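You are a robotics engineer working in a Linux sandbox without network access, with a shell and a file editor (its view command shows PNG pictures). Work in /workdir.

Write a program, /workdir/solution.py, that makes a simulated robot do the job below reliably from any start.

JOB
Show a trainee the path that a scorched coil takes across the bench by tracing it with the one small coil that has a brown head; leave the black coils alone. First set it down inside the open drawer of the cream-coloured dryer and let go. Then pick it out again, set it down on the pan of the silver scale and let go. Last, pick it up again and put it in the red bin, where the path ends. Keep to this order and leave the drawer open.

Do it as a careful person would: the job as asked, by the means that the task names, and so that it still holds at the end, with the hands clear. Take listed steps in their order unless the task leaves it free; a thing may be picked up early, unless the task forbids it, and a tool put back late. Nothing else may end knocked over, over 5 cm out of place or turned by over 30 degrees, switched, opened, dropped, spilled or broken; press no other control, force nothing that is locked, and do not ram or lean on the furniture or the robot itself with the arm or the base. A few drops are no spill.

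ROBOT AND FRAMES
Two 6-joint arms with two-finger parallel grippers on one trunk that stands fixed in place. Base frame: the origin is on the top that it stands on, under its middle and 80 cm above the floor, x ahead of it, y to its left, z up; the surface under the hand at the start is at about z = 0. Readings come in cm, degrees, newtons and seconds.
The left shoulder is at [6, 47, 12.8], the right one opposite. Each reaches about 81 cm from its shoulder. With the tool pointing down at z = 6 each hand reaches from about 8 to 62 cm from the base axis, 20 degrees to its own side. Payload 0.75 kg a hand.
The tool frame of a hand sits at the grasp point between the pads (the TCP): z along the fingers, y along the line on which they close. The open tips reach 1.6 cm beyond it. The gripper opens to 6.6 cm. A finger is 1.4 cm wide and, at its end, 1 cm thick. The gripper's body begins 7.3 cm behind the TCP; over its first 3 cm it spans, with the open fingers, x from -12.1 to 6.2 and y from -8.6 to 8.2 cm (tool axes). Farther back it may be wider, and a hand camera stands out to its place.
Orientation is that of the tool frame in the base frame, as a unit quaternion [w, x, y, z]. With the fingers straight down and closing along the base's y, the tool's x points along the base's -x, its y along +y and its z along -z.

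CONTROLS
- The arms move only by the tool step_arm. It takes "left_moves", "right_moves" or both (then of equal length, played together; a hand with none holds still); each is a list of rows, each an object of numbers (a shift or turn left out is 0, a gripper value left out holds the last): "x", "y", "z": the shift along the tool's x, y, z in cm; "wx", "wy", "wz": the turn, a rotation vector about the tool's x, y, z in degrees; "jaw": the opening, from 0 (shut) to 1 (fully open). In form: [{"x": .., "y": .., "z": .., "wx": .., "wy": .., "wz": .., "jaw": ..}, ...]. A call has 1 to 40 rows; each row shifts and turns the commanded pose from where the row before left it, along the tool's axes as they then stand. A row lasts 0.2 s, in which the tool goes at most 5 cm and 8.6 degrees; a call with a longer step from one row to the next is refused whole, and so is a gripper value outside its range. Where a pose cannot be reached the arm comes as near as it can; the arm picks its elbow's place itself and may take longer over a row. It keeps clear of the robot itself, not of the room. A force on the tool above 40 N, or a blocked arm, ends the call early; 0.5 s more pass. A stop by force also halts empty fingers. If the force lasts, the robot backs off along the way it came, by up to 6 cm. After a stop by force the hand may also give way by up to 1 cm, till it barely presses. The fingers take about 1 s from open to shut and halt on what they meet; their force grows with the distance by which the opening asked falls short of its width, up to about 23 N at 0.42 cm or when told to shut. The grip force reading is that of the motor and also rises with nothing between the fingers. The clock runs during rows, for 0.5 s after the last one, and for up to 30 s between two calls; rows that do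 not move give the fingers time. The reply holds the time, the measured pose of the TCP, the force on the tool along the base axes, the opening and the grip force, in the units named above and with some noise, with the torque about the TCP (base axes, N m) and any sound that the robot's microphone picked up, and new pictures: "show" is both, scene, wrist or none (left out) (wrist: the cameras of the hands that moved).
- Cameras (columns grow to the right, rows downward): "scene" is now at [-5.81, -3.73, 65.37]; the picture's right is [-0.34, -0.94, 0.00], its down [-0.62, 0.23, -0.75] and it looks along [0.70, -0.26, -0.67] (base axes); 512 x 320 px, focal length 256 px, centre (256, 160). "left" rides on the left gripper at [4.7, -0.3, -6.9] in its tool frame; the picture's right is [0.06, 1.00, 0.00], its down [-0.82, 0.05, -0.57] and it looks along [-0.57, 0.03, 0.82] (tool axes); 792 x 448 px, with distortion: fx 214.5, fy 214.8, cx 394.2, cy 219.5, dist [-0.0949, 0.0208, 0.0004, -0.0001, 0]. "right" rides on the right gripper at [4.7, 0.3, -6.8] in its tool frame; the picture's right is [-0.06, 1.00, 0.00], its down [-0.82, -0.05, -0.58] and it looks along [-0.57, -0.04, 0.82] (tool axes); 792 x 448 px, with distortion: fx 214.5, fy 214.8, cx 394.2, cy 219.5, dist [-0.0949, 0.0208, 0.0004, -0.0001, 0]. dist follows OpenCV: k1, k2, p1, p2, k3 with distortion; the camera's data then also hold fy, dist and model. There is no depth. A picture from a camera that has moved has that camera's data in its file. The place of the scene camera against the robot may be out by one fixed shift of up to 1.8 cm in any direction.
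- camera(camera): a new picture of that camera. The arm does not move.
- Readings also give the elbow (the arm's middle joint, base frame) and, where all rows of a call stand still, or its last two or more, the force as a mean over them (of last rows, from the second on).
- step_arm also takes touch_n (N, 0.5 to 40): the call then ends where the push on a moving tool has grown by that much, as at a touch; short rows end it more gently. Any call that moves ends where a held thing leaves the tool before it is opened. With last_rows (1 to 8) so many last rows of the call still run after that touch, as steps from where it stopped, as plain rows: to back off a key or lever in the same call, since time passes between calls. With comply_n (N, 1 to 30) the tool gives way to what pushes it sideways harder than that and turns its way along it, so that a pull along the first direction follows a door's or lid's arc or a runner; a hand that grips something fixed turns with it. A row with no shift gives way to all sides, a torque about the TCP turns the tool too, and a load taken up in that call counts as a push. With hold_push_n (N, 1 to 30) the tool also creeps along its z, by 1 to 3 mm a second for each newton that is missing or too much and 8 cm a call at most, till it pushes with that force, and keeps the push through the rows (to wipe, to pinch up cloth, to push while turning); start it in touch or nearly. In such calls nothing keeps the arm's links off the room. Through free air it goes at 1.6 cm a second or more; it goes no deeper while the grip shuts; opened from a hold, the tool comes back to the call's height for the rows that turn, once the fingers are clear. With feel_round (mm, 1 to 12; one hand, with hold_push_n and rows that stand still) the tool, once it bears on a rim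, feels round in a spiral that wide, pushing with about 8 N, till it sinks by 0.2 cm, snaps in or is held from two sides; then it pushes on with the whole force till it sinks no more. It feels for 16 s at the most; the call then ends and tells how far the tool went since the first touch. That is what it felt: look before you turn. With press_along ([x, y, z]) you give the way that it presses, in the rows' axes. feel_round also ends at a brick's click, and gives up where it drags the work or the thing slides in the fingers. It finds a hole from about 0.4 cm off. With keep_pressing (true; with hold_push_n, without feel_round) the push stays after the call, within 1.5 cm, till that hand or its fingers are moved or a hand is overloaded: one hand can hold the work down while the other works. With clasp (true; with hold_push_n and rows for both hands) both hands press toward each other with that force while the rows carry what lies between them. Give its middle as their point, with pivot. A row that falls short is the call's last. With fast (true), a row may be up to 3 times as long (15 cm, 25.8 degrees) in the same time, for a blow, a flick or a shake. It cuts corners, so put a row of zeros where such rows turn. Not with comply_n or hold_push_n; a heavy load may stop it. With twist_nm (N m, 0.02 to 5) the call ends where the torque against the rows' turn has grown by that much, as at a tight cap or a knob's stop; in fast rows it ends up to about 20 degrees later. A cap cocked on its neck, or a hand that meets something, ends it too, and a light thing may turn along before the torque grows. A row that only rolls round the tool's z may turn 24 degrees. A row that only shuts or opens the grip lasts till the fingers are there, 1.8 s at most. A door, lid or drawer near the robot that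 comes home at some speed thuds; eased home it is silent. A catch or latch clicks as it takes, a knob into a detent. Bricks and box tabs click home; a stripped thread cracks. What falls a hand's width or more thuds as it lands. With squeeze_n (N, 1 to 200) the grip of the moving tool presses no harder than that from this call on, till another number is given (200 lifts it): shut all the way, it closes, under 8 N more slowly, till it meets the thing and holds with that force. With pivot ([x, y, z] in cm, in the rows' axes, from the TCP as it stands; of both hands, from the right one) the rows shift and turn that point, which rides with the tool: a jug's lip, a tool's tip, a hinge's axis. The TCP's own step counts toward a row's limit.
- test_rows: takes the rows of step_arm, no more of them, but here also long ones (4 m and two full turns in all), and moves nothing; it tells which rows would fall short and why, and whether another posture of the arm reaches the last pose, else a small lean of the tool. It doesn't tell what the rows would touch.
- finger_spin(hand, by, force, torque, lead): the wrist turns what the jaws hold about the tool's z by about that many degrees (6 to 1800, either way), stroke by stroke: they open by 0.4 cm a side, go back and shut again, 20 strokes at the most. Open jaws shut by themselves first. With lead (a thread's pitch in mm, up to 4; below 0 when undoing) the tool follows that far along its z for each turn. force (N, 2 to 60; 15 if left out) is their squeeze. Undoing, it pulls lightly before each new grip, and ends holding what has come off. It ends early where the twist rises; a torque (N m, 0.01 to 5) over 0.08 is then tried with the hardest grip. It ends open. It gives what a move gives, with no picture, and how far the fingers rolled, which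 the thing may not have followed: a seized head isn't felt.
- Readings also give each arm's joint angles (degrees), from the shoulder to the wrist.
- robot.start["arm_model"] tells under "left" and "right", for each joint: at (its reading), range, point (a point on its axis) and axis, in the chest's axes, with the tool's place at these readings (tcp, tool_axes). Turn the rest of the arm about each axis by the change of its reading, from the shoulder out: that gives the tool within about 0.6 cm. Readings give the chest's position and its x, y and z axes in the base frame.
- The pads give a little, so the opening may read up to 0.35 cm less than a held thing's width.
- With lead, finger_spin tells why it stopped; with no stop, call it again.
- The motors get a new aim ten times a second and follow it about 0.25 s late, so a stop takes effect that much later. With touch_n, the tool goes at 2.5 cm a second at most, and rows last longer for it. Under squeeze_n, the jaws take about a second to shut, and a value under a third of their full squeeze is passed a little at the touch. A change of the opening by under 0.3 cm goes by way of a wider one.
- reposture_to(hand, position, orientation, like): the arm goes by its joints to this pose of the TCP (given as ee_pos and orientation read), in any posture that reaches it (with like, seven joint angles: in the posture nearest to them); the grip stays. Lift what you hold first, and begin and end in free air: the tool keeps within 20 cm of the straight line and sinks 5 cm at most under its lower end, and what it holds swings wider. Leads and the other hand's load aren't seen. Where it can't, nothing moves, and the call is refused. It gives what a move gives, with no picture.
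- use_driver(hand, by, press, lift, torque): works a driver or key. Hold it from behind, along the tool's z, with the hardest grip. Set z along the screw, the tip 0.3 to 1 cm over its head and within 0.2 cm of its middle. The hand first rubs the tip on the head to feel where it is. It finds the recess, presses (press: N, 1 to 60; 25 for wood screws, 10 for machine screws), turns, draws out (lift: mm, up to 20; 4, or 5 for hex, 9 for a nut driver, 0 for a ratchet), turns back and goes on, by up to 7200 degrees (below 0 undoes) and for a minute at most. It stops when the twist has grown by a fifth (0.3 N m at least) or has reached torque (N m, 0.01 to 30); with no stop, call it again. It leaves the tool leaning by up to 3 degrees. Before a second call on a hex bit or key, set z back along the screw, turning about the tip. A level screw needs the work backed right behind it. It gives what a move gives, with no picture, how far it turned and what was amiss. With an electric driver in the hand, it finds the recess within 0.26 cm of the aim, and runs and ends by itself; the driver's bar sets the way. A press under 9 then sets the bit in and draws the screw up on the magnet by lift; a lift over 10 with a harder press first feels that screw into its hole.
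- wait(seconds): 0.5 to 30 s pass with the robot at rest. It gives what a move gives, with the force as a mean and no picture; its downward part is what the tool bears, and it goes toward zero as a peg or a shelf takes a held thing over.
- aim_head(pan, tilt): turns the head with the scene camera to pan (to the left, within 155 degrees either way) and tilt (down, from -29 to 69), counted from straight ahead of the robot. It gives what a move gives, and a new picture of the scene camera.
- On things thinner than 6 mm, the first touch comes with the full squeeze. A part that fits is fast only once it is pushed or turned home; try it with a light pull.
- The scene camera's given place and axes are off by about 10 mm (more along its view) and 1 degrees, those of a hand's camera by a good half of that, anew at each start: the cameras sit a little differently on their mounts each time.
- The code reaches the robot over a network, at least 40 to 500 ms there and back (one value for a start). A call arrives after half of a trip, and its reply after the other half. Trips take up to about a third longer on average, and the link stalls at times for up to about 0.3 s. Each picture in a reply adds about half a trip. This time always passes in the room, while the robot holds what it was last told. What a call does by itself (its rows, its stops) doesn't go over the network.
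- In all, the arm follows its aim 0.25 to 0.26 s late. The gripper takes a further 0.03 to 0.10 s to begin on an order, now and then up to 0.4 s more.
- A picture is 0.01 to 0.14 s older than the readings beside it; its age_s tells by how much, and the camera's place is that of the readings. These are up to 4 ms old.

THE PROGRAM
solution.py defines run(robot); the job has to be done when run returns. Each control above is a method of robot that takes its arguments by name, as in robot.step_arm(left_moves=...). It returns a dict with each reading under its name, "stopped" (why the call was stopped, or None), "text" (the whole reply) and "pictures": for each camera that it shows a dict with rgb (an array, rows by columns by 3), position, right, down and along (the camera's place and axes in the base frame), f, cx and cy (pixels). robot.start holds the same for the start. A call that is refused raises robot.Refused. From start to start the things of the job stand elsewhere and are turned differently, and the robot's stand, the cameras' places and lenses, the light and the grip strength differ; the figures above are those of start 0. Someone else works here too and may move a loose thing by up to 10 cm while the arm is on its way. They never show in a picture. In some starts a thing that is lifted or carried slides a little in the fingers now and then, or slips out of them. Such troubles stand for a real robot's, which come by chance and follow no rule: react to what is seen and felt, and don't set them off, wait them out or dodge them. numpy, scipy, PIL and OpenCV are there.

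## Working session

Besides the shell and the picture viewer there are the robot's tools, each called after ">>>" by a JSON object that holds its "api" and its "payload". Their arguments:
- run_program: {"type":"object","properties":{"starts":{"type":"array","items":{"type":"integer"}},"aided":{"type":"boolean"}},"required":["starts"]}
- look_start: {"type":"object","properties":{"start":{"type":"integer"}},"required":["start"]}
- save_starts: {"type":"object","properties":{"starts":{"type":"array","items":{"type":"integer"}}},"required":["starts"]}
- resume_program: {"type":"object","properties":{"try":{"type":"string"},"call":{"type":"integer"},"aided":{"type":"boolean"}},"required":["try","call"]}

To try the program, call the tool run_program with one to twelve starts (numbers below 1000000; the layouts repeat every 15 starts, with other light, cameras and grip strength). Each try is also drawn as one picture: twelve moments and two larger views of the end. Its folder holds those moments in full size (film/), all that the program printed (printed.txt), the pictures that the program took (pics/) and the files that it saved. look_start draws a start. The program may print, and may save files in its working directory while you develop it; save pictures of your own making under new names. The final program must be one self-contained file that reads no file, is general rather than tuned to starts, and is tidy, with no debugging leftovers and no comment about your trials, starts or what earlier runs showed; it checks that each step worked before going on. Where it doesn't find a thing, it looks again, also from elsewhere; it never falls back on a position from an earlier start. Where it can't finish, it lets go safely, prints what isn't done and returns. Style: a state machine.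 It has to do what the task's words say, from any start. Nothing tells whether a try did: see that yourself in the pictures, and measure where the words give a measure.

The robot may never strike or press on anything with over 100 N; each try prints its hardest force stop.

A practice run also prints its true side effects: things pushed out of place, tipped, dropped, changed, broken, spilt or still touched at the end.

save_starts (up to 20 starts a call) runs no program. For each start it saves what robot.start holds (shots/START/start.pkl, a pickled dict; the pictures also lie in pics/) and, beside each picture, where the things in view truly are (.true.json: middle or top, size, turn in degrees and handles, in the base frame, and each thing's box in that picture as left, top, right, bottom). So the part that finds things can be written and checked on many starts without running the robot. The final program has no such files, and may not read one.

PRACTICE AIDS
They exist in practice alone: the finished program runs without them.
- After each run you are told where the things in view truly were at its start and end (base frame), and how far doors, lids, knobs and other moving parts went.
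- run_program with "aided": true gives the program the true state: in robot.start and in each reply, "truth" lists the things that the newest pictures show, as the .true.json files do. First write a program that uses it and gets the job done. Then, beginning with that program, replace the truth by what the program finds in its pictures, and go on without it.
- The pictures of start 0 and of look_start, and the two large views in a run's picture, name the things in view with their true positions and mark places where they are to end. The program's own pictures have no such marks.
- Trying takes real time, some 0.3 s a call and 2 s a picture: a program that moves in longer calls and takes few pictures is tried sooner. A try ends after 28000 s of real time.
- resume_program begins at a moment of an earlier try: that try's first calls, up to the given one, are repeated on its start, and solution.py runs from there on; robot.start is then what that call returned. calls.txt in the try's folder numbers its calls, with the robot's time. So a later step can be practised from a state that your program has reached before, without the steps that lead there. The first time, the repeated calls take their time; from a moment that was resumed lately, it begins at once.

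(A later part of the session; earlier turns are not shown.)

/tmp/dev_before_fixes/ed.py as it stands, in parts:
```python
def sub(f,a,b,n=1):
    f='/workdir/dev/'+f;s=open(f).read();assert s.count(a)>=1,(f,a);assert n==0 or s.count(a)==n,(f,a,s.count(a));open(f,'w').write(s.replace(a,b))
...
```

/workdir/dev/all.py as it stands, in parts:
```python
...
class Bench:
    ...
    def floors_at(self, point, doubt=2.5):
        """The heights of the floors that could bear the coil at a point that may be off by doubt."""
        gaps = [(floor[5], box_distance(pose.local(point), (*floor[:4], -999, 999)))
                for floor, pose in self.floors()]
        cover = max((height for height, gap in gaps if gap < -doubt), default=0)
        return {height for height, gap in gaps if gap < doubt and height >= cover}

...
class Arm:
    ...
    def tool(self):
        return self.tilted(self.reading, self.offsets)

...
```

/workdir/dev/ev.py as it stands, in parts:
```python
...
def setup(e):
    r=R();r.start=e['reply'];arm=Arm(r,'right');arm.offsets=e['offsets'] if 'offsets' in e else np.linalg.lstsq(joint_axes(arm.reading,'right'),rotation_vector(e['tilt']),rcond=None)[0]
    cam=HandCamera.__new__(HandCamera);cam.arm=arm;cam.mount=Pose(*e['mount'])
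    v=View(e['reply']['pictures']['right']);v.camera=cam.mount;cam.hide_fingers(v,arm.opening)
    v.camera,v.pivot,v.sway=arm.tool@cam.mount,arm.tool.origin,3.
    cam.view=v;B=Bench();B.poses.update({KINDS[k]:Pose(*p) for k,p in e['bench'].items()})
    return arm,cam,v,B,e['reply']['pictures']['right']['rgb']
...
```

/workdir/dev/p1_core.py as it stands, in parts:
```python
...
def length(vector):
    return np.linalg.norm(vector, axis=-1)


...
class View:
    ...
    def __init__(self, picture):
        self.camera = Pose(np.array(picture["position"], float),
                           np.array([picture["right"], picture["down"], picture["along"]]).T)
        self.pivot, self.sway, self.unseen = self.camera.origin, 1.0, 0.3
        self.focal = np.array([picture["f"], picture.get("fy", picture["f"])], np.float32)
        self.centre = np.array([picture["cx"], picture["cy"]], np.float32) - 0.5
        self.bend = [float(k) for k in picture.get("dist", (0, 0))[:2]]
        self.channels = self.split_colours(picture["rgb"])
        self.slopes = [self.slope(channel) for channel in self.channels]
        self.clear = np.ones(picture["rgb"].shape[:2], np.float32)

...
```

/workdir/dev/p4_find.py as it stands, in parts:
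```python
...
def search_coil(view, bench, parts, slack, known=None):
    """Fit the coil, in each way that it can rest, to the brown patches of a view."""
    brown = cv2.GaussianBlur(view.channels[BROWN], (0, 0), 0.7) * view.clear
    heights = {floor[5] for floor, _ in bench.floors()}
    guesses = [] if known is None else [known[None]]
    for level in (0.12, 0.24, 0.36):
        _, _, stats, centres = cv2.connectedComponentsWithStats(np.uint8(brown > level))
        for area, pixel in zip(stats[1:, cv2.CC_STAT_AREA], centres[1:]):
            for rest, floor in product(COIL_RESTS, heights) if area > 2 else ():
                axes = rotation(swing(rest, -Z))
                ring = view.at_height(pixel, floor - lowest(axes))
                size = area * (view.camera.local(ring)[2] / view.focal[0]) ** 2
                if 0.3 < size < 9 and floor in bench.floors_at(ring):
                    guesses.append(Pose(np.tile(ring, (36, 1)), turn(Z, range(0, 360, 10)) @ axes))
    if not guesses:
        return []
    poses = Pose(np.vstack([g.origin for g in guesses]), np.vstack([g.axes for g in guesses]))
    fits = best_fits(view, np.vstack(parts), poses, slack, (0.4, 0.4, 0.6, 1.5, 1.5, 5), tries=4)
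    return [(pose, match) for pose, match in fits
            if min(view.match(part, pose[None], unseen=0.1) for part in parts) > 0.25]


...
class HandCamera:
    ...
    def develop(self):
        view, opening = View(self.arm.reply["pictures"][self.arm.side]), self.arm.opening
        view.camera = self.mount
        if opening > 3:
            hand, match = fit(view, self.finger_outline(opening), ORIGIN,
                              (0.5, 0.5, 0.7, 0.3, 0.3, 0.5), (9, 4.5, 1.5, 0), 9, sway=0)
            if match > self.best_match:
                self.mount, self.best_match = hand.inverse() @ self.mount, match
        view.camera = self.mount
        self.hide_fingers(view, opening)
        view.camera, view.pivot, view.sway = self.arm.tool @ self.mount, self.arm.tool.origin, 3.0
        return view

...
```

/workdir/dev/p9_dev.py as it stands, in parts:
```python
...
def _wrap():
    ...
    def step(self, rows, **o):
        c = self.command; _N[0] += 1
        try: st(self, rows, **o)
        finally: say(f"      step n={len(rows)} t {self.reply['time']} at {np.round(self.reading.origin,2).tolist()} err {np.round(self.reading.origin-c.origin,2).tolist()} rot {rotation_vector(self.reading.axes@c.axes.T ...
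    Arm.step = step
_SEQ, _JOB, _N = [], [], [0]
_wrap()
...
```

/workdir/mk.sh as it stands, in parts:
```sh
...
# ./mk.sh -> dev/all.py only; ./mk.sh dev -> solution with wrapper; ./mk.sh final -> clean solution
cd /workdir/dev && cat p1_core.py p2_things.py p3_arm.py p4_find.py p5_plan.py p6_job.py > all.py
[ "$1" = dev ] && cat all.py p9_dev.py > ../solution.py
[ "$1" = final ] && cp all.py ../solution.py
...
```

```bash
cd /workdir && PYTHONPATH=dev python - <<'E'
from ed import *
sub('p1_core.py','''        self.pivot, self.sway, self.unseen = self.camera.origin, 1.0, 0.3
''','''        self.pivot, self.sway, self.unseen, self.range = self.camera.origin, 1.0, 0.3, np.inf
''')
sub('p4_find.py','''                if 0.3 < size < 9 and floor in bench.floors_at(ring):
''','''                in_range = length(ring - view.camera.origin) < view.range
                if 0.3 < size < 9 and in_range and floor in bench.floors_at(ring):
''')
sub('p4_find.py','''        view.camera, view.pivot, view.sway = self.arm.tool @ self.mount, self.arm.tool.origin, 3.0
''','''        view.camera, view.pivot = self.arm.tool @ self.mount, self.arm.tool.origin
        view.sway, view.range = 3.0, 38.0
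''')
sub('ev.py','v.camera,v.pivot,v.sway=arm.tool@cam.mount,arm.tool.origin,3.','v.camera,v.pivot,v.sway,v.range=arm.tool@cam.mount,arm.tool.origin,3.,38.')
sub('p9_dev.py',"""if 'sound' in k or 'heard' in k or 'reach' in k]""","""if 'sound' in k or 'heard' in k or 'reach' in k or k not in _KEYS and _KEYS.add(k) is None and _N[0] > 8]""")
sub('p9_dev.py','_SEQ, _JOB, _N = [], [], [0]','_SEQ, _JOB, _N, _KEYS = [], [], [0], set()')
E
./mk.sh dev; python -c "import solution"
```

```text
(no output)
```

>>> {"api": "run_program", "payload": {"starts": [105,106,107,108,109,110,111,112,113,114,115,117]}}

```text
start 105: the program ran to its end; ended at 331 s after 150 calls; force stops 0; side effects: none; picture: runs/012_start105/film.png
truly, at the start (base frame, cm): coil part middle [29.2, -22.0, 3.4], turned 73.0 degrees; dryer drawer tray top [35.0, -49.0, 3.0], turned -90.0 degrees; parts scale pan top [60.6, -25.5, 1.8], turned -90.0 degrees; reject bin middle [46.9, 0.5, 2.5], turned -138.0 degrees; coil part middle [38.4, 48.8, 14.2], turned -92.0 degrees; coil part middle [47.2, 48.6, 14.2], turned -91.0 degrees; coil part middle [47.1, 42.5, 14.2], turned -91.0 degrees; coil part middle [47.3, 54.7, 14.2], turned -91.0 degrees; coil part middle [38.2, 36.6, 14.2], turned -91.0 degrees; coil part middle [29.5, 42.9, 14.2], turned -91.0 degrees; coil part middle [29.7, 55.0, 14.2], turned -91.0 degrees; coil part middle [38.7, 61.0, 14.2], turned -91.0 degrees; coil part middle [47.0, 36.5, 14.2], turned -91.0 degrees; coil part middle [47.4, 60.9, 14.2], turned -91.0 degrees; coil part middle [29.8, 61.2, 14.2], turned -90.0 degrees; dryer power switch middle [48.0, -40.5, 15.6], turned to 0.0 degrees (shut 0.0, open 90.0)
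truly, at the end (base frame, cm): coil part middle [47.4, 0.7, 3.8], turned 147.0 degrees; dryer drawer tray top [35.1, -49.0, 3.0], turned -90.0 degrees; parts scale pan top [60.6, -25.5, 1.8], turned -90.0 degrees; reject bin middle [46.9, 0.5, 2.5], turned -138.0 degrees; coil part middle [38.4, 48.8, 14.2], turned -92.0 degrees; coil part middle [47.2, 48.6, 14.2], turned -91.0 degrees; coil part middle [47.1, 42.5, 14.2], turned -91.0 degrees; coil part middle [47.3, 54.7, 14.2], turned -91.0 degrees; coil part middle [29.5, 42.9, 14.2], turned -91.0 degrees; coil part middle [38.2, 36.6, 14.2], turned -91.0 degrees; coil part middle [29.7, 55.0, 14.2], turned -91.0 degrees; coil part middle [38.7, 61.0, 14.2], turned -91.0 degrees; coil part middle [47.0, 36.5, 14.2], turned -91.0 degrees; coil part middle [47.4, 60.9, 14.2], turned -91.0 degrees; coil part middle [29.8, 61.2, 14.2], turned -90.0 degrees; rework tray middle [45.0, 48.5, 6.0], turned -91.0 degrees
truly, parts that move: dryer power switch turns from 0 (shut) to 90 (open) degrees: 0 at the start, 0 to 0 on the way, 0 at the end; parts scale tare button slides from 0 (shut) to 2 (open) mm: -0 at the start, -0 to -0 on the way, -0 at the end; dryer drawer slides from 0 (shut) to 160 (open) mm: 160 at the start, 158.7 to 160 on the way, 158.7 at the end; dryer heat switch turns from 0 (shut) to 90 (open) degrees: 0 at the start, 0 to 0 on the way, 0 at the end; dryer start button slides from 0 (shut) to 4 (open) mm: -0 at the start, -0 to -0 on the way, -0 at the end; press lever turns from 0 (shut) to 65 (open) degrees: -0 at the start, -0 to -0 on the way, -0 at the end; press ram slides from 0 (shut) to 31 (open) mm: -0 at the start, -0 to -0 on the way, -0 at the end
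The coil is in its place at the dryer's drawer
The coil is in its place at the scale
The coil is in its place at the red bin
The path is traced
clea surv find chec appr gras carr set_ find chec appr gras carr set_ find chec appr gras carr set_ find chec fini | 330.8 s, real 740

start 106: the program ran to its end; ended at 353 s after 136 calls; force stops 0; side effects: none; picture: runs/012_start106/film.png
truly, at the start (base frame, cm): coil part middle [1.7, -31.0, 3.4], turned 66.0 degrees; dryer drawer tray top [35.0, -49.0, 3.0], turned -90.0 degrees; parts scale pan top [33.5, -25.5, 1.8], turned -90.0 degrees; reject bin middle [22.7, -7.5, 2.5], turned 58.0 degrees; coil part middle [38.4, 48.8, 14.2], turned -92.0 degrees; coil part middle [47.2, 48.6, 14.2], turned -91.0 degrees; coil part middle [47.1, 42.5, 14.2], turned -91.0 degrees; coil part middle [47.3, 54.7, 14.2], turned -91.0 degrees; coil part middle [29.5, 42.9, 14.2], turned -91.0 degrees; coil part middle [38.2, 36.6, 14.2], turned -91.0 degrees; rework tray middle [45.0, 48.5, 6.0], turned -91.0 degrees; coil part middle [47.0, 36.5, 14.2], turned -91.0 degrees; coil part middle [38.7, 61.0, 14.2], turned -91.0 degrees; coil part middle [47.4, 60.9, 14.2], turned -91.0 degrees; coil part middle [38.4, 74.0, 14.2], turned -90.0 degrees; coil part middle [42.8, 74.0, 14.2], turned -90.0 degrees
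truly, at the end (base frame, cm): coil part middle [23.0, -7.1, 3.8], turned -31.0 degrees; dryer drawer tray top [35.1, -49.0, 3.0], turned -90.0 degrees; parts scale pan top [33.5, -25.5, 1.8], turned -90.0 degrees; reject bin middle [22.7, -7.5, 2.5], turned 58.0 degrees; coil part middle [38.4, 48.8, 14.2], turned -92.0 degrees; coil part middle [47.2, 48.6, 14.2], turned -91.0 degrees; coil part middle [47.1, 42.5, 14.2], turned -91.0 degrees; coil part middle [47.3, 54.7, 14.2], turned -91.0 degrees; coil part middle [29.5, 42.9, 14.2], turned -91.0 degrees; coil part middle [38.2, 36.6, 14.2], turned -91.0 degrees; coil part middle [29.7, 55.0, 14.2], turned -91.0 degrees; coil part middle [38.7, 61.0, 14.2], turned -91.0 degrees; rework tray middle [45.0, 48.5, 6.0], turned -91.0 degrees; coil part middle [47.0, 36.5, 14.2], turned -91.0 degrees; coil part middle [47.4, 60.9, 14.2], turned -91.0 degrees; coil part middle [29.8, 61.2, 14.2], turned -90.0 degrees
truly, parts that move: dryer heat switch turns from 0 (shut) to 90 (open) degrees: 0 at the start, 0 to 0 on the way, 0 at the end; dryer drawer slides from 0 (shut) to 160 (open) mm: 160 at the start, 159.2 to 160 on the way, 159.4 at the end; dryer power switch turns from 0 (shut) to 90 (open) degrees: 0 at the start, 0 to 0 on the way, 0 at the end; parts scale tare button slides from 0 (shut) to 2 (open) mm: -0 at the start, -0 to -0 on the way, -0 at the end
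The coil is in its place at the dryer's drawer
The coil is in its place at the scale
The coil is in its place at the red bin
The path is traced
clea surv find chec appr gras carr set_ find chec appr gras carr set_ find chec appr gras carr set_ find chec fini | 352.4 s, real 717

start 107: the program ran to its end; ended at 311 s after 137 calls; force stops 0; side effects: none; picture: runs/012_start107/film.png
truly, at the start (base frame, cm): coil part middle [0.8, -31.4, 3.4], turned 79.0 degrees; dryer drawer tray top [35.0, -49.0, 3.0], turned -90.0 degrees; parts scale pan top [38.6, -25.5, 1.8], turned -90.0 degrees; reject bin middle [13.8, -12.3, 2.5], turned -120.0 degrees; coil part middle [38.4, 48.8, 14.2], turned -92.0 degrees; coil part middle [47.2, 48.6, 14.2], turned -91.0 degrees; coil part middle [47.1, 42.5, 14.2], turned -91.0 degrees; coil part middle [47.3, 54.7, 14.2], turned -91.0 degrees; coil part middle [29.5, 42.9, 14.2], turned -91.0 degrees; coil part middle [38.2, 36.6, 14.2], turned -91.0 degrees; coil part middle [29.7, 55.0, 14.2], turned -91.0 degrees; coil part middle [38.7, 61.0, 14.2], turned -91.0 degrees; coil part middle [47.0, 36.5, 14.2], turned -91.0 degrees; coil part middle [47.4, 60.9, 14.2], turned -91.0 degrees; rework tray middle [45.0, 48.5, 6.0], turned -91.0 degrees; coil part middle [29.8, 61.2, 14.2], turned -90.0 degrees
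truly, at the end (base frame, cm): coil part middle [13.5, -11.9, 3.8], turned -15.0 degrees; dryer drawer tray top [35.0, -49.0, 3.0], turned -90.0 degrees; parts scale pan top [38.6, -25.5, 1.8], turned -90.0 degrees; reject bin middle [13.8, -12.3, 2.5], turned -120.0 degrees; coil part middle [38.4, 48.8, 14.2], turned -92.0 degrees; coil part middle [47.2, 48.6, 14.2], turned -91.0 degrees; coil part middle [47.1, 42.5, 14.2], turned -91.0 degrees; coil part middle [47.3, 54.7, 14.2], turned -91.0 degrees; coil part middle [29.5, 42.9, 14.2], turned -91.0 degrees; coil part middle [38.2, 36.6, 14.2], turned -91.0 degrees; coil part middle [29.7, 55.0, 14.2], turned -91.0 degrees; coil part middle [38.7, 61.0, 14.2], turned -91.0 degrees; coil part middle [47.0, 36.5, 14.2], turned -91.0 degrees; coil part middle [47.4, 60.9, 14.2], turned -91.0 degrees; rework tray middle [45.0, 48.5, 6.0], turned -91.0 degrees; coil part middle [29.8, 61.2, 14.2], turned -90.0 degrees
truly, parts that move: dryer power switch turns from 0 (shut) to 90 (open) degrees: 0 at the start, 0 to 0 on the way, 0 at the end; dryer heat switch turns from 0 (shut) to 90 (open) degrees: 0 at the start, 0 to 0 on the way, 0 at the end; dryer start button slides from 0 (shut) to 4 (open) mm: -0 at the start, -0 to -0 on the way, -0 at the end; dryer drawer slides from 0 (shut) to 160 (open) mm: 160 at the start, 160 to 160 on the way, 160 at the end; parts scale tare button slides from 0 (shut) to 2 (open) mm: -0 at the start, -0 to -0 on the way, -0 at the end
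The coil is in its place at the dryer's drawer
The coil is in its place at the scale
The coil is in its place at the red bin
The path is traced
clea surv find chec appr gras carr set_ find chec appr gras carr set_ find chec appr gras carr set_ find chec fini | 310.6 s, real 674

start 108: the program ran to its end; ended at 367 s after 151 calls; force stops 0; side effects: none; picture: runs/012_start108/film.png
truly, at the start (base frame, cm): coil part middle [36.3, -18.9, 3.4], turned 80.0 degrees; dryer drawer tray top [35.0, -49.0, 3.0], turned -90.0 degrees; parts scale pan top [57.7, -25.5, 1.8], turned -90.0 degrees; reject bin middle [49.0, 5.6, 2.5], turned 152.0 degrees; press lever middle [29.8, 14.0, 27.8], turned to -0.0 degrees (shut 0.0, open 65.0); press ram middle [28.5, 18.1, 16.8], slid to -0.0 (shut 0.0, open 3.1); dryer power switch middle [48.0, -40.5, 15.6], turned to 0.0 degrees (shut 0.0, open 90.0); dryer heat switch middle [48.0, -49.0, 15.6], turned to 0.0 degrees (shut 0.0, open 90.0); dryer drawer middle [30.5, -49.0, 4.9], slid to 16.0 (shut 0.0, open 16.0); parts scale tare button middle [47.3, -31.0, 1.9], slid to -0.0 (shut 0.0, open 0.2); dryer start button middle [48.0, -57.5, 14.6], slid to -0.0 (shut 0.0, open 0.4); coil part middle [47.0, 36.5, 14.2], turned -91.0 degrees; coil part middle [29.5, 42.9, 14.2], turned -91.0 degrees; parts scale middle [55.9, -25.5, 0.9], turned -90.0 degrees
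truly, at the end (base frame, cm): coil part middle [49.7, 6.3, 3.8], turned 153.0 degrees; dryer drawer tray top [35.1, -49.0, 3.0], turned -90.0 degrees; parts scale pan top [57.7, -25.5, 1.8], turned -90.0 degrees; reject bin middle [49.0, 5.6, 2.5], turned 151.0 degrees; dryer heat switch middle [48.0, -49.0, 15.6], turned to 0.0 degrees (shut 0.0, open 90.0); dryer power switch middle [48.0, -40.5, 15.6], turned to 0.0 degrees (shut 0.0, open 90.0); coil part middle [38.4, 48.8, 14.2], turned -92.0 degrees; dryer start button middle [48.0, -57.5, 14.6], slid to -0.0 (shut 0.0, open 0.4); coil part middle [47.2, 48.6, 14.2], turned -91.0 degrees; coil part middle [47.1, 42.6, 14.2], turned -91.0 degrees; coil part middle [47.3, 54.7, 14.2], turned -91.0 degrees; coil part middle [38.2, 36.6, 14.2], turned -91.0 degrees; coil part middle [29.5, 42.9, 14.2], turned -91.0 degrees; coil part middle [38.6, 61.0, 14.2], turned -91.0 degrees; coil part middle [29.7, 55.1, 14.2], turned -91.0 degrees; coil part middle [47.0, 36.5, 14.2], turned -91.0 degrees
truly, parts that move: press lever turns from 0 (shut) to 65 (open) degrees: -0 at the start, -0 to -0 on the way, -0 at the end; press ram slides from 0 (shut) to 31 (open) mm: -0 at the start, -0 to -0 on the way, -0 at the end; dryer power switch turns from 0 (shut) to 90 (open) degrees: 0 at the start, 0 to 0 on the way, 0 at the end; dryer heat switch turns from 0 (shut) to 90 (open) degrees: 0 at the start, 0 to 0 on the way, 0 at the end; dryer drawer slides from 0 (shut) to 160 (open) mm: 160 at the start, 158.5 to 160 on the way, 158.6 at the end; parts scale tare button slides from 0 (shut) to 2 (open) mm: -0 at the start, -0 to -0 on the way, -0 at the end; dryer start button slides from 0 (shut) to 4 (open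) mm: -0 at the start, -0 to -0 on the way, -0 at the end; tenth test probe slides from 0 (shut) to 6 (open) mm: -0 at the start, -0 to -0 on the way, -0 at the end
The coil is in its place at the dryer's drawer
The coil is in its place at the scale
The coil is in its place at the red bin
The path is traced
clea surv find chec appr gras carr set_ find chec appr gras carr set_ find chec appr gras carr set_ find chec fini | 367.3 s, real 748

start 109: the program ran to its end; ended at 300 s after 138 calls; force stops 0; side effects: none; picture: runs/012_start109/film.png
truly, at the start (base frame, cm): coil part middle [8.0, -16.7, 3.4], turned 132.0 degrees; dryer drawer tray top [35.0, -34.0, 3.0], turned -90.0 degrees; parts scale pan top [33.1, -10.5, 1.8], turned -90.0 degrees; reject bin middle [8.4, 17.1, 2.5], turned -22.0 degrees; coil part middle [38.2, 51.6, 14.2], turned -91.0 degrees; coil part middle [47.0, 51.5, 14.2], turned -91.0 degrees; coil part middle [47.1, 57.6, 14.2], turned -91.0 degrees; coil part middle [29.5, 57.9, 14.2], turned -91.0 degrees; coil part middle [38.4, 63.8, 14.2], turned -92.0 degrees; press ram middle [28.5, 33.1, 16.8], slid to -0.0 (shut 0.0, open 3.1); coil part middle [47.2, 63.6, 14.2], turned -91.0 degrees; press lever middle [29.8, 29.0, 27.8], turned to -0.0 degrees (shut 0.0, open 65.0); rework tray middle [45.0, 63.5, 6.0], turned -91.0 degrees; coil part middle [29.7, 70.1, 14.2], turned -91.0 degrees; coil part middle [38.6, 76.0, 14.2], turned -91.0 degrees; coil part middle [47.4, 75.9, 14.2], turned -91.0 degrees
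truly, at the end (base frame, cm): coil part middle [8.5, 17.3, 3.8], turned -156.0 degrees; dryer drawer tray top [35.1, -34.0, 3.0], turned -90.0 degrees; parts scale pan top [33.1, -10.5, 1.8], turned -90.0 degrees; reject bin middle [8.4, 17.1, 2.5], turned -22.0 degrees; coil part middle [38.2, 51.6, 14.2], turned -91.0 degrees; coil part middle [47.0, 51.5, 14.2], turned -91.0 degrees; coil part middle [47.1, 57.6, 14.2], turned -91.0 degrees; coil part middle [29.5, 57.9, 14.2], turned -91.0 degrees; coil part middle [38.4, 63.8, 14.2], turned -92.0 degrees; press ram middle [28.5, 33.1, 16.8], slid to -0.0 (shut 0.0, open 3.1); coil part middle [47.2, 63.6, 14.2], turned -91.0 degrees; press lever middle [29.8, 29.0, 27.8], turned to -0.0 degrees (shut 0.0, open 65.0); rework tray middle [45.0, 63.5, 6.0], turned -91.0 degrees; coil part middle [47.3, 69.7, 14.2], turned -91.0 degrees; coil part middle [29.7, 70.1, 14.2], turned -91.0 degrees; dryer start button middle [48.0, -42.5, 14.6], slid to -0.0 (shut 0.0, open 0.4)
truly, parts that move: press ram slides from 0 (shut) to 31 (open) mm: -0 at the start, -0 to -0 on the way, -0 at the end; press lever turns from 0 (shut) to 65 (open) degrees: -0 at the start, -0 to -0 on the way, -0 at the end; dryer start button slides from 0 (shut) to 4 (open) mm: -0 at the start, -0 to -0 on the way, -0 at the end; dryer heat switch turns from 0 (shut) to 90 (open) degrees: 0 at the start, 0 to 0 on the way, 0 at the end; parts scale tare button slides from 0 (shut) to 2 (open) mm: -0 at the start, -0 to -0 on the way, -0 at the end; dryer drawer slides from 0 (shut) to 160 (open) mm: 160 at the start, 159 to 160 on the way, 159.1 at the end; dryer power switch turns from 0 (shut) to 90 (open) degrees: 0 at the start, 0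 to 0 on the way, 0 at the end
The coil is in its place at the dryer's drawer
The coil is in its place at the scale
The coil is in its place at the red bin
The path is traced
clea surv find chec appr gras carr set_ find chec appr gras carr set_ find chec appr gras carr set_ find chec fini | 299.6 s, real 665

start 110: the program ran to its end; ended at 302 s after 139 calls; force stops 0; side effects: none; picture: runs/012_start110/film.png
truly, at the start (base frame, cm): coil part middle [21.5, -35.3, 3.4], turned 46.0 degrees; dryer drawer tray top [35.0, -54.0, 3.0], turned -90.0 degrees; parts scale pan top [41.8, -20.7, 1.8], turned -90.0 degrees; reject bin middle [19.7, -0.9, 2.5], turned -83.0 degrees; coil part middle [38.4, 43.8, 14.2], turned -92.0 degrees; coil part middle [47.3, 49.7, 14.2], turned -91.0 degrees; coil part middle [38.7, 56.0, 14.2], turned -91.0 degrees; coil part middle [47.2, 43.6, 14.2], turned -91.0 degrees; coil part middle [29.7, 50.0, 14.2], turned -91.0 degrees; coil part middle [47.4, 55.9, 14.2], turned -91.0 degrees; coil part middle [47.1, 37.5, 14.2], turned -91.0 degrees; coil part middle [29.8, 56.2, 14.2], turned -90.0 degrees; rework tray middle [45.0, 43.5, 6.0], turned -91.0 degrees; coil part middle [29.5, 37.9, 14.2], turned -91.0 degrees; coil part middle [38.2, 31.6, 14.2], turned -91.0 degrees; coil part middle [47.0, 31.5, 14.2], turned -91.0 degrees
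truly, at the end (base frame, cm): coil part middle [20.3, -0.6, 3.8], turned 171.0 degrees; dryer drawer tray top [35.0, -54.0, 3.0], turned -90.0 degrees; parts scale pan top [41.8, -20.7, 1.8], turned -90.0 degrees; reject bin middle [19.7, -0.9, 2.5], turned -83.0 degrees; coil part middle [38.4, 43.8, 14.2], turned -92.0 degrees; coil part middle [47.3, 49.7, 14.2], turned -91.0 degrees; coil part middle [38.7, 56.0, 14.2], turned -91.0 degrees; coil part middle [47.2, 43.6, 14.2], turned -91.0 degrees; coil part middle [29.7, 50.0, 14.2], turned -91.0 degrees; coil part middle [47.4, 55.9, 14.2], turned -91.0 degrees; coil part middle [47.1, 37.5, 14.2], turned -91.0 degrees; coil part middle [29.8, 56.2, 14.2], turned -90.0 degrees; rework tray middle [45.0, 43.5, 6.0], turned -91.0 degrees; coil part middle [29.5, 37.9, 14.2], turned -91.0 degrees; coil part middle [38.2, 31.6, 14.2], turned -91.0 degrees; coil part middle [47.0, 31.5, 14.2], turned -91.0 degrees
truly, parts that move: parts scale tare button slides from 0 (shut) to 2 (open) mm: -0 at the start, -0 to -0 on the way, -0 at the end; dryer heat switch turns from 0 (shut) to 90 (open) degrees: 0 at the start, 0 to 0 on the way, 0 at the end; dryer drawer slides from 0 (shut) to 160 (open) mm: 160 at the start, 159.4 to 160 on the way, 159.7 at the end; dryer power switch turns from 0 (shut) to 90 (open) degrees: 0 at the start, 0 to 0 on the way, 0 at the end; press lever turns from 0 (shut) to 65 (open) degrees: -0 at the start, -0 to -0 on the way, -0 at the end; press ram slides from 0 (shut) to 31 (open) mm: -0 at the start, -0 to -0 on the way, -0 at the end
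The coil is in its place at the dryer's drawer
The coil is in its place at the scale
The coil is in its place at the red bin
The path is traced
clea surv find chec appr gras carr set_ find chec appr gras carr set_ find chec appr gras carr set_ find chec fini | 301.9 s, real 709

start 111: the program ran to its end; ended at 359 s after 154 calls; force stops 0; side effects: none; picture: runs/012_start111/film.png
truly, at the start (base frame, cm): coil part middle [19.1, -32.4, 3.4], turned -7.0 degrees; dryer drawer tray top [35.0, -49.0, 3.0], turned -90.0 degrees; parts scale pan top [56.7, -25.5, 1.8], turned -90.0 degrees; reject bin middle [53.8, -5.8, 2.5], turned -154.0 degrees; coil part middle [38.4, 48.8, 14.2], turned -92.0 degrees; coil part middle [47.2, 48.6, 14.2], turned -91.0 degrees; coil part middle [47.1, 42.5, 14.2], turned -91.0 degrees; coil part middle [47.3, 54.7, 14.2], turned -91.0 degrees; coil part middle [29.5, 42.9, 14.2], turned -91.0 degrees; coil part middle [38.2, 36.6, 14.2], turned -91.0 degrees; coil part middle [29.7, 55.0, 14.2], turned -91.0 degrees; coil part middle [38.7, 61.0, 14.2], turned -91.0 degrees; rework tray middle [45.0, 48.5, 6.0], turned -91.0 degrees; coil part middle [47.0, 36.5, 14.2], turned -91.0 degrees; coil part middle [47.4, 60.9, 14.2], turned -91.0 degrees; coil part middle [29.8, 61.2, 14.2], turned -90.0 degrees
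truly, at the end (base frame, cm): coil part middle [53.5, -5.7, 3.8], turned -65.0 degrees; dryer drawer tray top [35.1, -49.0, 3.0], turned -90.0 degrees; parts scale pan top [56.7, -25.5, 1.8], turned -90.0 degrees; reject bin middle [53.8, -5.8, 2.5], turned -154.0 degrees; coil part middle [38.4, 48.8, 14.2], turned -92.0 degrees; coil part middle [47.2, 48.6, 14.2], turned -91.0 degrees; coil part middle [47.1, 42.5, 14.2], turned -91.0 degrees; coil part middle [47.3, 54.7, 14.2], turned -91.0 degrees; coil part middle [29.5, 42.9, 14.2], turned -91.0 degrees; coil part middle [38.2, 36.6, 14.2], turned -91.0 degrees; coil part middle [29.7, 55.0, 14.2], turned -91.0 degrees; coil part middle [38.7, 61.0, 14.2], turned -91.0 degrees; rework tray middle [45.0, 48.5, 6.0], turned -91.0 degrees; coil part middle [47.0, 36.5, 14.2], turned -91.0 degrees; coil part middle [47.4, 60.9, 14.2], turned -91.0 degrees; coil part middle [29.8, 61.2, 14.2], turned -90.0 degrees
truly, parts that move: dryer heat switch turns from 0 (shut) to 90 (open) degrees: 0 at the start, 0 to 0 on the way, 0 at the end; dryer drawer slides from 0 (shut) to 160 (open) mm: 160 at the start, 158.7 to 160 on the way, 159.4 at the end; dryer start button slides from 0 (shut) to 4 (open) mm: -0 at the start, -0 to -0 on the way, -0 at the end; dryer power switch turns from 0 (shut) to 90 (open) degrees: 0 at the start, 0 to 0 on the way, 0 at the end
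The coil is in its place at the dryer's drawer
The coil is in its place at the scale
The coil is in its place at the red bin
The path is traced
clea surv find chec appr gras carr set_ find chec appr gras carr set_ find chec appr gras carr set_ find chec fini | 359.3 s, real 789

start 112: the program ran to its end; ended at 318 s after 135 calls; force stops 0; side effects: none; picture: runs/012_start112/film.png
truly, at the start (base frame, cm): coil part middle [7.4, -22.2, 3.4], turned 150.0 degrees; dryer drawer tray top [35.0, -49.0, 3.0], turned -90.0 degrees; parts scale pan top [41.8, -17.7, 1.8], turned -90.0 degrees; reject bin middle [36.5, 1.5, 2.5], turned -44.0 degrees; coil part middle [38.4, 48.8, 14.2], turned -92.0 degrees; coil part middle [47.2, 48.6, 14.2], turned -91.0 degrees; coil part middle [47.1, 42.5, 14.2], turned -91.0 degrees; coil part middle [47.3, 54.7, 14.2], turned -91.0 degrees; coil part middle [29.5, 42.9, 14.2], turned -91.0 degrees; coil part middle [38.2, 36.6, 14.2], turned -91.0 degrees; coil part middle [29.7, 55.0, 14.2], turned -91.0 degrees; coil part middle [38.7, 61.0, 14.2], turned -91.0 degrees; coil part middle [47.0, 36.5, 14.2], turned -91.0 degrees; coil part middle [47.4, 60.9, 14.2], turned -91.0 degrees; dryer power switch middle [48.0, -40.5, 15.6], turned to 0.0 degrees (shut 0.0, open 90.0); coil part middle [29.8, 61.2, 14.2], turned -90.0 degrees
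truly, at the end (base frame, cm): coil part middle [35.8, 0.6, 3.8], turned -179.0 degrees; dryer drawer tray top [35.0, -49.0, 3.0], turned -90.0 degrees; parts scale pan top [41.8, -17.7, 1.8], turned -90.0 degrees; reject bin middle [36.5, 1.5, 2.5], turned -44.0 degrees; coil part middle [38.4, 48.8, 14.2], turned -92.0 degrees; coil part middle [47.2, 48.6, 14.2], turned -91.0 degrees; coil part middle [47.1, 42.5, 14.2], turned -91.0 degrees; coil part middle [47.3, 54.7, 14.2], turned -91.0 degrees; coil part middle [38.2, 36.6, 14.2], turned -91.0 degrees; coil part middle [29.5, 42.9, 14.2], turned -91.0 degrees; coil part middle [29.7, 55.0, 14.2], turned -91.0 degrees; coil part middle [38.7, 61.0, 14.2], turned -91.0 degrees; coil part middle [47.0, 36.5, 14.2], turned -91.0 degrees; coil part middle [47.4, 60.9, 14.2], turned -91.0 degrees; coil part middle [29.8, 61.2, 14.2], turned -90.0 degrees; rework tray middle [45.0, 48.5, 6.0], turned -91.0 degrees
truly, parts that move: dryer power switch turns from 0 (shut) to 90 (open) degrees: 0 at the start, 0 to 0 on the way, 0 at the end; dryer drawer slides from 0 (shut) to 160 (open) mm: 160 at the start, 159.9 to 160 on the way, 159.9 at the end; dryer heat switch turns from 0 (shut) to 90 (open) degrees: 0 at the start, 0 to 0 on the way, 0 at the end; dryer start button slides from 0 (shut) to 4 (open) mm: -0 at the start, -0 to -0 on the way, -0 at the end; parts scale tare button slides from 0 (shut) to 2 (open) mm: -0 at the start, -0 to -0 on the way, -0 at the end; press ram slides from 0 (shut) to 31 (open) mm: -0 at the start, -0 to -0 on the way, -0 at the end; press lever turns from 0 (shut) to 65 (open) degrees: -0 at the start, -0 to -0 on the way, -0 at the end
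The coil is in its place at the dryer's drawer
The coil is in its place at the scale
The coil is in its place at the red bin
The path is traced
clea surv find chec appr gras carr set_ find chec appr gras carr set_ find chec appr gras carr set_ find chec fini | 318.0 s, real 718

start 113: the program ran to its end; ended at 302 s after 142 calls; force stops 0; side effects: none; picture: runs/012_start113/film.png
truly, at the start (base frame, cm): coil part middle [10.2, -22.1, 3.4], turned 83.0 degrees; dryer drawer tray top [35.0, -49.0, 3.0], turned -90.0 degrees; parts scale pan top [38.7, -25.5, 1.8], turned -90.0 degrees; reject bin middle [21.6, 4.2, 2.5], turned 169.0 degrees; coil part middle [38.4, 48.8, 14.2], turned -92.0 degrees; coil part middle [47.2, 48.6, 14.2], turned -91.0 degrees; coil part middle [47.1, 42.5, 14.2], turned -91.0 degrees; coil part middle [47.3, 54.7, 14.2], turned -91.0 degrees; coil part middle [29.5, 42.9, 14.2], turned -91.0 degrees; coil part middle [38.2, 36.6, 14.2], turned -91.0 degrees; dryer heat switch middle [48.0, -49.0, 15.6], turned to 0.0 degrees (shut 0.0, open 90.0); dryer power switch middle [48.0, -40.5, 15.6], turned to 0.0 degrees (shut 0.0, open 90.0); coil part middle [29.7, 55.0, 14.2], turned -91.0 degrees; coil part middle [47.0, 36.5, 14.2], turned -91.0 degrees; coil part middle [38.7, 61.0, 14.2], turned -91.0 degrees; coil part middle [29.8, 61.2, 14.2], turned -90.0 degrees
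truly, at the end (base frame, cm): coil part middle [21.7, 4.7, 3.8], turned 141.0 degrees; dryer drawer tray top [35.0, -49.0, 3.0], turned -90.0 degrees; parts scale pan top [38.7, -25.5, 1.8], turned -90.0 degrees; reject bin middle [21.6, 4.2, 2.5], turned 169.0 degrees; coil part middle [38.4, 48.8, 14.2], turned -92.0 degrees; coil part middle [47.2, 48.6, 14.2], turned -91.0 degrees; coil part middle [47.1, 42.5, 14.2], turned -91.0 degrees; coil part middle [47.3, 54.7, 14.2], turned -91.0 degrees; coil part middle [29.5, 42.9, 14.2], turned -91.0 degrees; coil part middle [38.2, 36.6, 14.2], turned -91.0 degrees; coil part middle [29.7, 55.0, 14.2], turned -91.0 degrees; coil part middle [38.7, 61.0, 14.2], turned -91.0 degrees; coil part middle [47.0, 36.5, 14.2], turned -91.0 degrees; coil part middle [47.4, 60.9, 14.2], turned -91.0 degrees; coil part middle [29.8, 61.2, 14.2], turned -90.0 degrees; rework tray middle [45.0, 48.5, 6.0], turned -91.0 degrees
truly, parts that move: dryer heat switch turns from 0 (shut) to 90 (open) degrees: 0 at the start, 0 to 0 on the way, 0 at the end; dryer power switch turns from 0 (shut) to 90 (open) degrees: 0 at the start, 0 to 0 on the way, 0 at the end; parts scale tare button slides from 0 (shut) to 2 (open) mm: -0 at the start, -0 to -0 on the way, -0 at the end; dryer drawer slides from 0 (shut) to 160 (open) mm: 160 at the start, 159.9 to 160 on the way, 159.9 at the end; dryer start button slides from 0 (shut) to 4 (open) mm: -0 at the start, -0 to -0 on the way, -0 at the end; press lever turns from 0 (shut) to 65 (open) degrees: -0 at the start, -0 to -0 on the way, -0 at the end; press ram slides from 0 (shut) to 31 (open) mm: -0 at the start, -0 to -0 on the way, -0 at the end
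The coil is in its place at the dryer's drawer
The coil is in its place at the scale
The coil is in its place at the red bin
The path is traced
clea surv find chec appr gras carr set_ find chec appr gras carr set_ find chec appr gras carr set_ find chec fini | 301.9 s, real 664

start 114: the program ran to its end; ended at 356 s after 158 calls; force stops 0; side effects: none; picture: runs/012_start114/film.png
truly, at the start (base frame, cm): coil part middle [32.3, -26.1, 3.4], turned -120.0 degrees; dryer drawer tray top [35.0, -49.0, 3.0], turned -90.0 degrees; parts scale pan top [59.5, -25.5, 1.8], turned -90.0 degrees; reject bin middle [56.8, 3.7, 2.5], turned -172.0 degrees; coil part middle [38.4, 48.8, 14.2], turned -92.0 degrees; coil part middle [47.2, 48.6, 14.2], turned -91.0 degrees; coil part middle [47.1, 42.6, 14.2], turned -91.0 degrees; coil part middle [47.3, 54.7, 14.2], turned -91.0 degrees; coil part middle [38.2, 36.6, 14.2], turned -91.0 degrees; coil part middle [29.5, 42.9, 14.2], turned -91.0 degrees; coil part middle [29.7, 55.1, 14.2], turned -91.0 degrees; coil part middle [47.0, 36.5, 14.2], turned -91.0 degrees; coil part middle [38.6, 61.0, 14.2], turned -91.0 degrees; coil part middle [29.8, 61.2, 14.2], turned -90.0 degrees; dryer power switch middle [48.0, -40.5, 15.6], turned to 0.0 degrees (shut 0.0, open 90.0); rework tray middle [45.0, 48.5, 6.0], turned -91.0 degrees
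truly, at the end (base frame, cm): coil part middle [56.8, 4.4, 3.8], turned -51.0 degrees; dryer drawer tray top [35.0, -49.0, 3.0], turned -90.0 degrees; parts scale pan top [59.5, -25.5, 1.8], turned -90.0 degrees; reject bin middle [56.8, 3.7, 2.5], turned -172.0 degrees; coil part middle [38.4, 48.8, 14.2], turned -92.0 degrees; coil part middle [47.2, 48.6, 14.2], turned -91.0 degrees; coil part middle [47.1, 42.6, 14.2], turned -91.0 degrees; coil part middle [47.3, 54.7, 14.2], turned -91.0 degrees; coil part middle [38.2, 36.6, 14.2], turned -91.0 degrees; coil part middle [29.5, 42.9, 14.2], turned -91.0 degrees; coil part middle [29.7, 55.1, 14.2], turned -91.0 degrees; coil part middle [47.0, 36.5, 14.2], turned -91.0 degrees; coil part middle [38.6, 61.0, 14.2], turned -91.0 degrees; coil part middle [47.4, 60.9, 14.2], turned -91.0 degrees; coil part middle [29.8, 61.2, 14.2], turned -90.0 degrees; rework tray middle [45.0, 48.5, 6.0], turned -91.0 degrees
truly, parts that move: dryer power switch turns from 0 (shut) to 90 (open) degrees: 0 at the start, 0 to 0 on the way, 0 at the end; dryer heat switch turns from 0 (shut) to 90 (open) degrees: 0 at the start, 0 to 0 on the way, 0 at the end; parts scale tare button slides from 0 (shut) to 2 (open) mm: -0 at the start, -0 to -0 on the way, -0 at the end; dryer drawer slides from 0 (shut) to 160 (open) mm: 160 at the start, 159.8 to 160 on the way, 159.9 at the end; dryer start button slides from 0 (shut) to 4 (open) mm: -0 at the start, -0 to -0 on the way, -0 at the end
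The coil is in its place at the dryer's drawer
The coil is in its place at the scale
The coil is in its place at the red bin
The path is traced
clea surv find chec appr gras carr set_ find chec appr gras carr set_ find chec appr gras carr set_ find chec fini | 355.8 s, real 739

start 115: the program ran to its end; ended at 332 s after 145 calls; force stops 0; side effects: none; picture: runs/012_start115/film.png
truly, at the start (base frame, cm): coil part middle [7.2, -6.0, 3.4], turned -54.0 degrees; dryer drawer tray top [35.0, -34.0, 3.0], turned -90.0 degrees; parts scale pan top [25.3, -10.5, 1.8], turned -90.0 degrees; reject bin middle [12.4, 13.4, 2.5], turned 91.0 degrees; coil part middle [38.2, 51.6, 14.2], turned -91.0 degrees; coil part middle [47.0, 51.5, 14.2], turned -91.0 degrees; coil part middle [47.1, 57.6, 14.2], turned -91.0 degrees; coil part middle [29.5, 57.9, 14.2], turned -91.0 degrees; coil part middle [38.4, 63.8, 14.2], turned -92.0 degrees; press ram middle [28.5, 33.1, 16.8], slid to -0.0 (shut 0.0, open 3.1); coil part middle [47.2, 63.6, 14.2], turned -91.0 degrees; press lever middle [29.8, 29.0, 27.8], turned to -0.0 degrees (shut 0.0, open 65.0); rework tray middle [45.0, 63.5, 6.0], turned -91.0 degrees; coil part middle [29.7, 70.1, 14.2], turned -91.0 degrees; dryer heat switch middle [48.0, -34.0, 15.6], turned to 0.0 degrees (shut 0.0, open 90.0); dryer power switch middle [48.0, -25.5, 15.6], turned to 0.0 degrees (shut 0.0, open 90.0)
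truly, at the end (base frame, cm): coil part middle [12.4, 13.6, 3.8], turned -12.0 degrees; dryer drawer tray top [35.1, -34.0, 3.0], turned -90.0 degrees; parts scale pan top [25.3, -10.5, 1.8], turned -90.0 degrees; reject bin middle [12.4, 13.4, 2.5], turned 91.0 degrees; coil part middle [38.2, 51.6, 14.2], turned -91.0 degrees; coil part middle [47.0, 51.5, 14.2], turned -91.0 degrees; coil part middle [47.1, 57.6, 14.2], turned -91.0 degrees; coil part middle [29.5, 57.9, 14.2], turned -91.0 degrees; coil part middle [38.4, 63.8, 14.2], turned -92.0 degrees; press ram middle [28.5, 33.1, 16.8], slid to -0.0 (shut 0.0, open 3.1); coil part middle [47.2, 63.6, 14.2], turned -91.0 degrees; press lever middle [29.8, 29.0, 27.8], turned to -0.0 degrees (shut 0.0, open 65.0); rework tray middle [45.0, 63.5, 6.0], turned -91.0 degrees; coil part middle [47.3, 69.7, 14.2], turned -91.0 degrees; coil part middle [29.7, 70.1, 14.2], turned -91.0 degrees; dryer start button middle [48.0, -42.5, 14.6], slid to -0.0 (shut 0.0, open 0.4)
truly, parts that move: press ram slides from 0 (shut) to 31 (open) mm: -0 at the start, -0 to -0 on the way, -0 at the end; press lever turns from 0 (shut) to 65 (open) degrees: -0 at the start, -0 to -0 on the way, -0 at the end; dryer heat switch turns from 0 (shut) to 90 (open) degrees: 0 at the start, 0 to 0 on the way, 0 at the end; dryer power switch turns from 0 (shut) to 90 (open) degrees: 0 at the start, 0 to 0 on the way, 0 at the end; dryer start button slides from 0 (shut) to 4 (open) mm: -0 at the start, -0 to -0 on the way, -0 at the end; parts scale tare button slides from 0 (shut) to 2 (open) mm: -0 at the start, -0 to -0 on the way, -0 at the end; dryer drawer slides from 0 (shut) to 160 (open) mm: 160 at the start, 158.7 to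 160 on the way, 158.8 at the end
The coil is in its place at the dryer's drawer
The coil is in its place at the scale
The coil is in its place at the red bin
The path is traced
clea surv find chec appr gras carr set_ find chec appr gras carr set_ find chec appr gras carr set_ find chec fini | 332.0 s, real 764

start 117: the program ran to its end; ended at 349 s after 161 calls; force stops 0; side effects: none; picture: runs/012_start117/film.png
truly, at the start (base frame, cm): coil part middle [9.4, -31.5, 3.4], turned -117.0 degrees; dryer drawer tray top [35.0, -49.0, 3.0], turned -90.0 degrees; parts scale pan top [27.1, -25.5, 1.8], turned -90.0 degrees; reject bin middle [15.1, 4.6, 2.5], turned 160.0 degrees; coil part middle [38.4, 48.8, 14.2], turned -92.0 degrees; coil part middle [47.2, 48.6, 14.2], turned -91.0 degrees; coil part middle [47.1, 42.5, 14.2], turned -91.0 degrees; coil part middle [47.3, 54.7, 14.2], turned -91.0 degrees; coil part middle [29.5, 42.9, 14.2], turned -91.0 degrees; coil part middle [38.2, 36.6, 14.2], turned -91.0 degrees; coil part middle [29.7, 55.0, 14.2], turned -91.0 degrees; coil part middle [38.7, 61.0, 14.2], turned -91.0 degrees; coil part middle [47.0, 36.5, 14.2], turned -91.0 degrees; dryer power switch middle [48.0, -40.5, 15.6], turned to 0.0 degrees (shut 0.0, open 90.0); coil part middle [47.4, 60.9, 14.2], turned -91.0 degrees; rework tray middle [45.0, 48.5, 6.0], turned -91.0 degrees
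truly, at the end (base frame, cm): coil part middle [15.2, 5.1, 3.8], turned 9.0 degrees; dryer drawer tray top [35.0, -49.0, 3.0], turned -90.0 degrees; parts scale pan top [27.1, -25.5, 1.8], turned -90.0 degrees; reject bin middle [15.1, 4.6, 2.5], turned 160.0 degrees; coil part middle [38.4, 48.8, 14.2], turned -92.0 degrees; coil part middle [47.2, 48.6, 14.2], turned -91.0 degrees; coil part middle [47.1, 42.5, 14.2], turned -91.0 degrees; coil part middle [47.3, 54.7, 14.2], turned -91.0 degrees; coil part middle [29.5, 42.9, 14.2], turned -91.0 degrees; coil part middle [38.2, 36.6, 14.2], turned -91.0 degrees; coil part middle [29.7, 55.0, 14.2], turned -91.0 degrees; coil part middle [38.7, 61.0, 14.2], turned -91.0 degrees; coil part middle [47.0, 36.5, 14.2], turned -91.0 degrees; coil part middle [47.4, 60.9, 14.2], turned -91.0 degrees; rework tray middle [45.0, 48.5, 6.0], turned -91.0 degrees; coil part middle [29.8, 61.2, 14.2], turned -90.0 degrees
truly, parts that move: dryer power switch turns from 0 (shut) to 90 (open) degrees: 0 at the start, 0 to 0 on the way, 0 at the end; parts scale tare button slides from 0 (shut) to 2 (open) mm: -0 at the start, -0 to -0 on the way, -0 at the end; dryer drawer slides from 0 (shut) to 160 (open) mm: 160 at the start, 159.3 to 160 on the way, 159.6 at the end; dryer heat switch turns from 0 (shut) to 90 (open) degrees: 0 at the start, 0 to 0 on the way, 0 at the end; dryer start button slides from 0 (shut) to 4 (open) mm: -0 at the start, -0 to -0 on the way, -0 at the end; press ram slides from 0 (shut) to 31 (open) mm: -0 at the start, -0 to -0 on the way, -0 at the end
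The coil is in its place at the dryer's drawer
The coil is in its place at the scale
The coil is in its place at the red bin
The path is traced
clea surv find chec appr gras carr set_ find chec appr gras carr set_ find chec appr gras carr set_ find chec fini | 348.5 s, real 739
```

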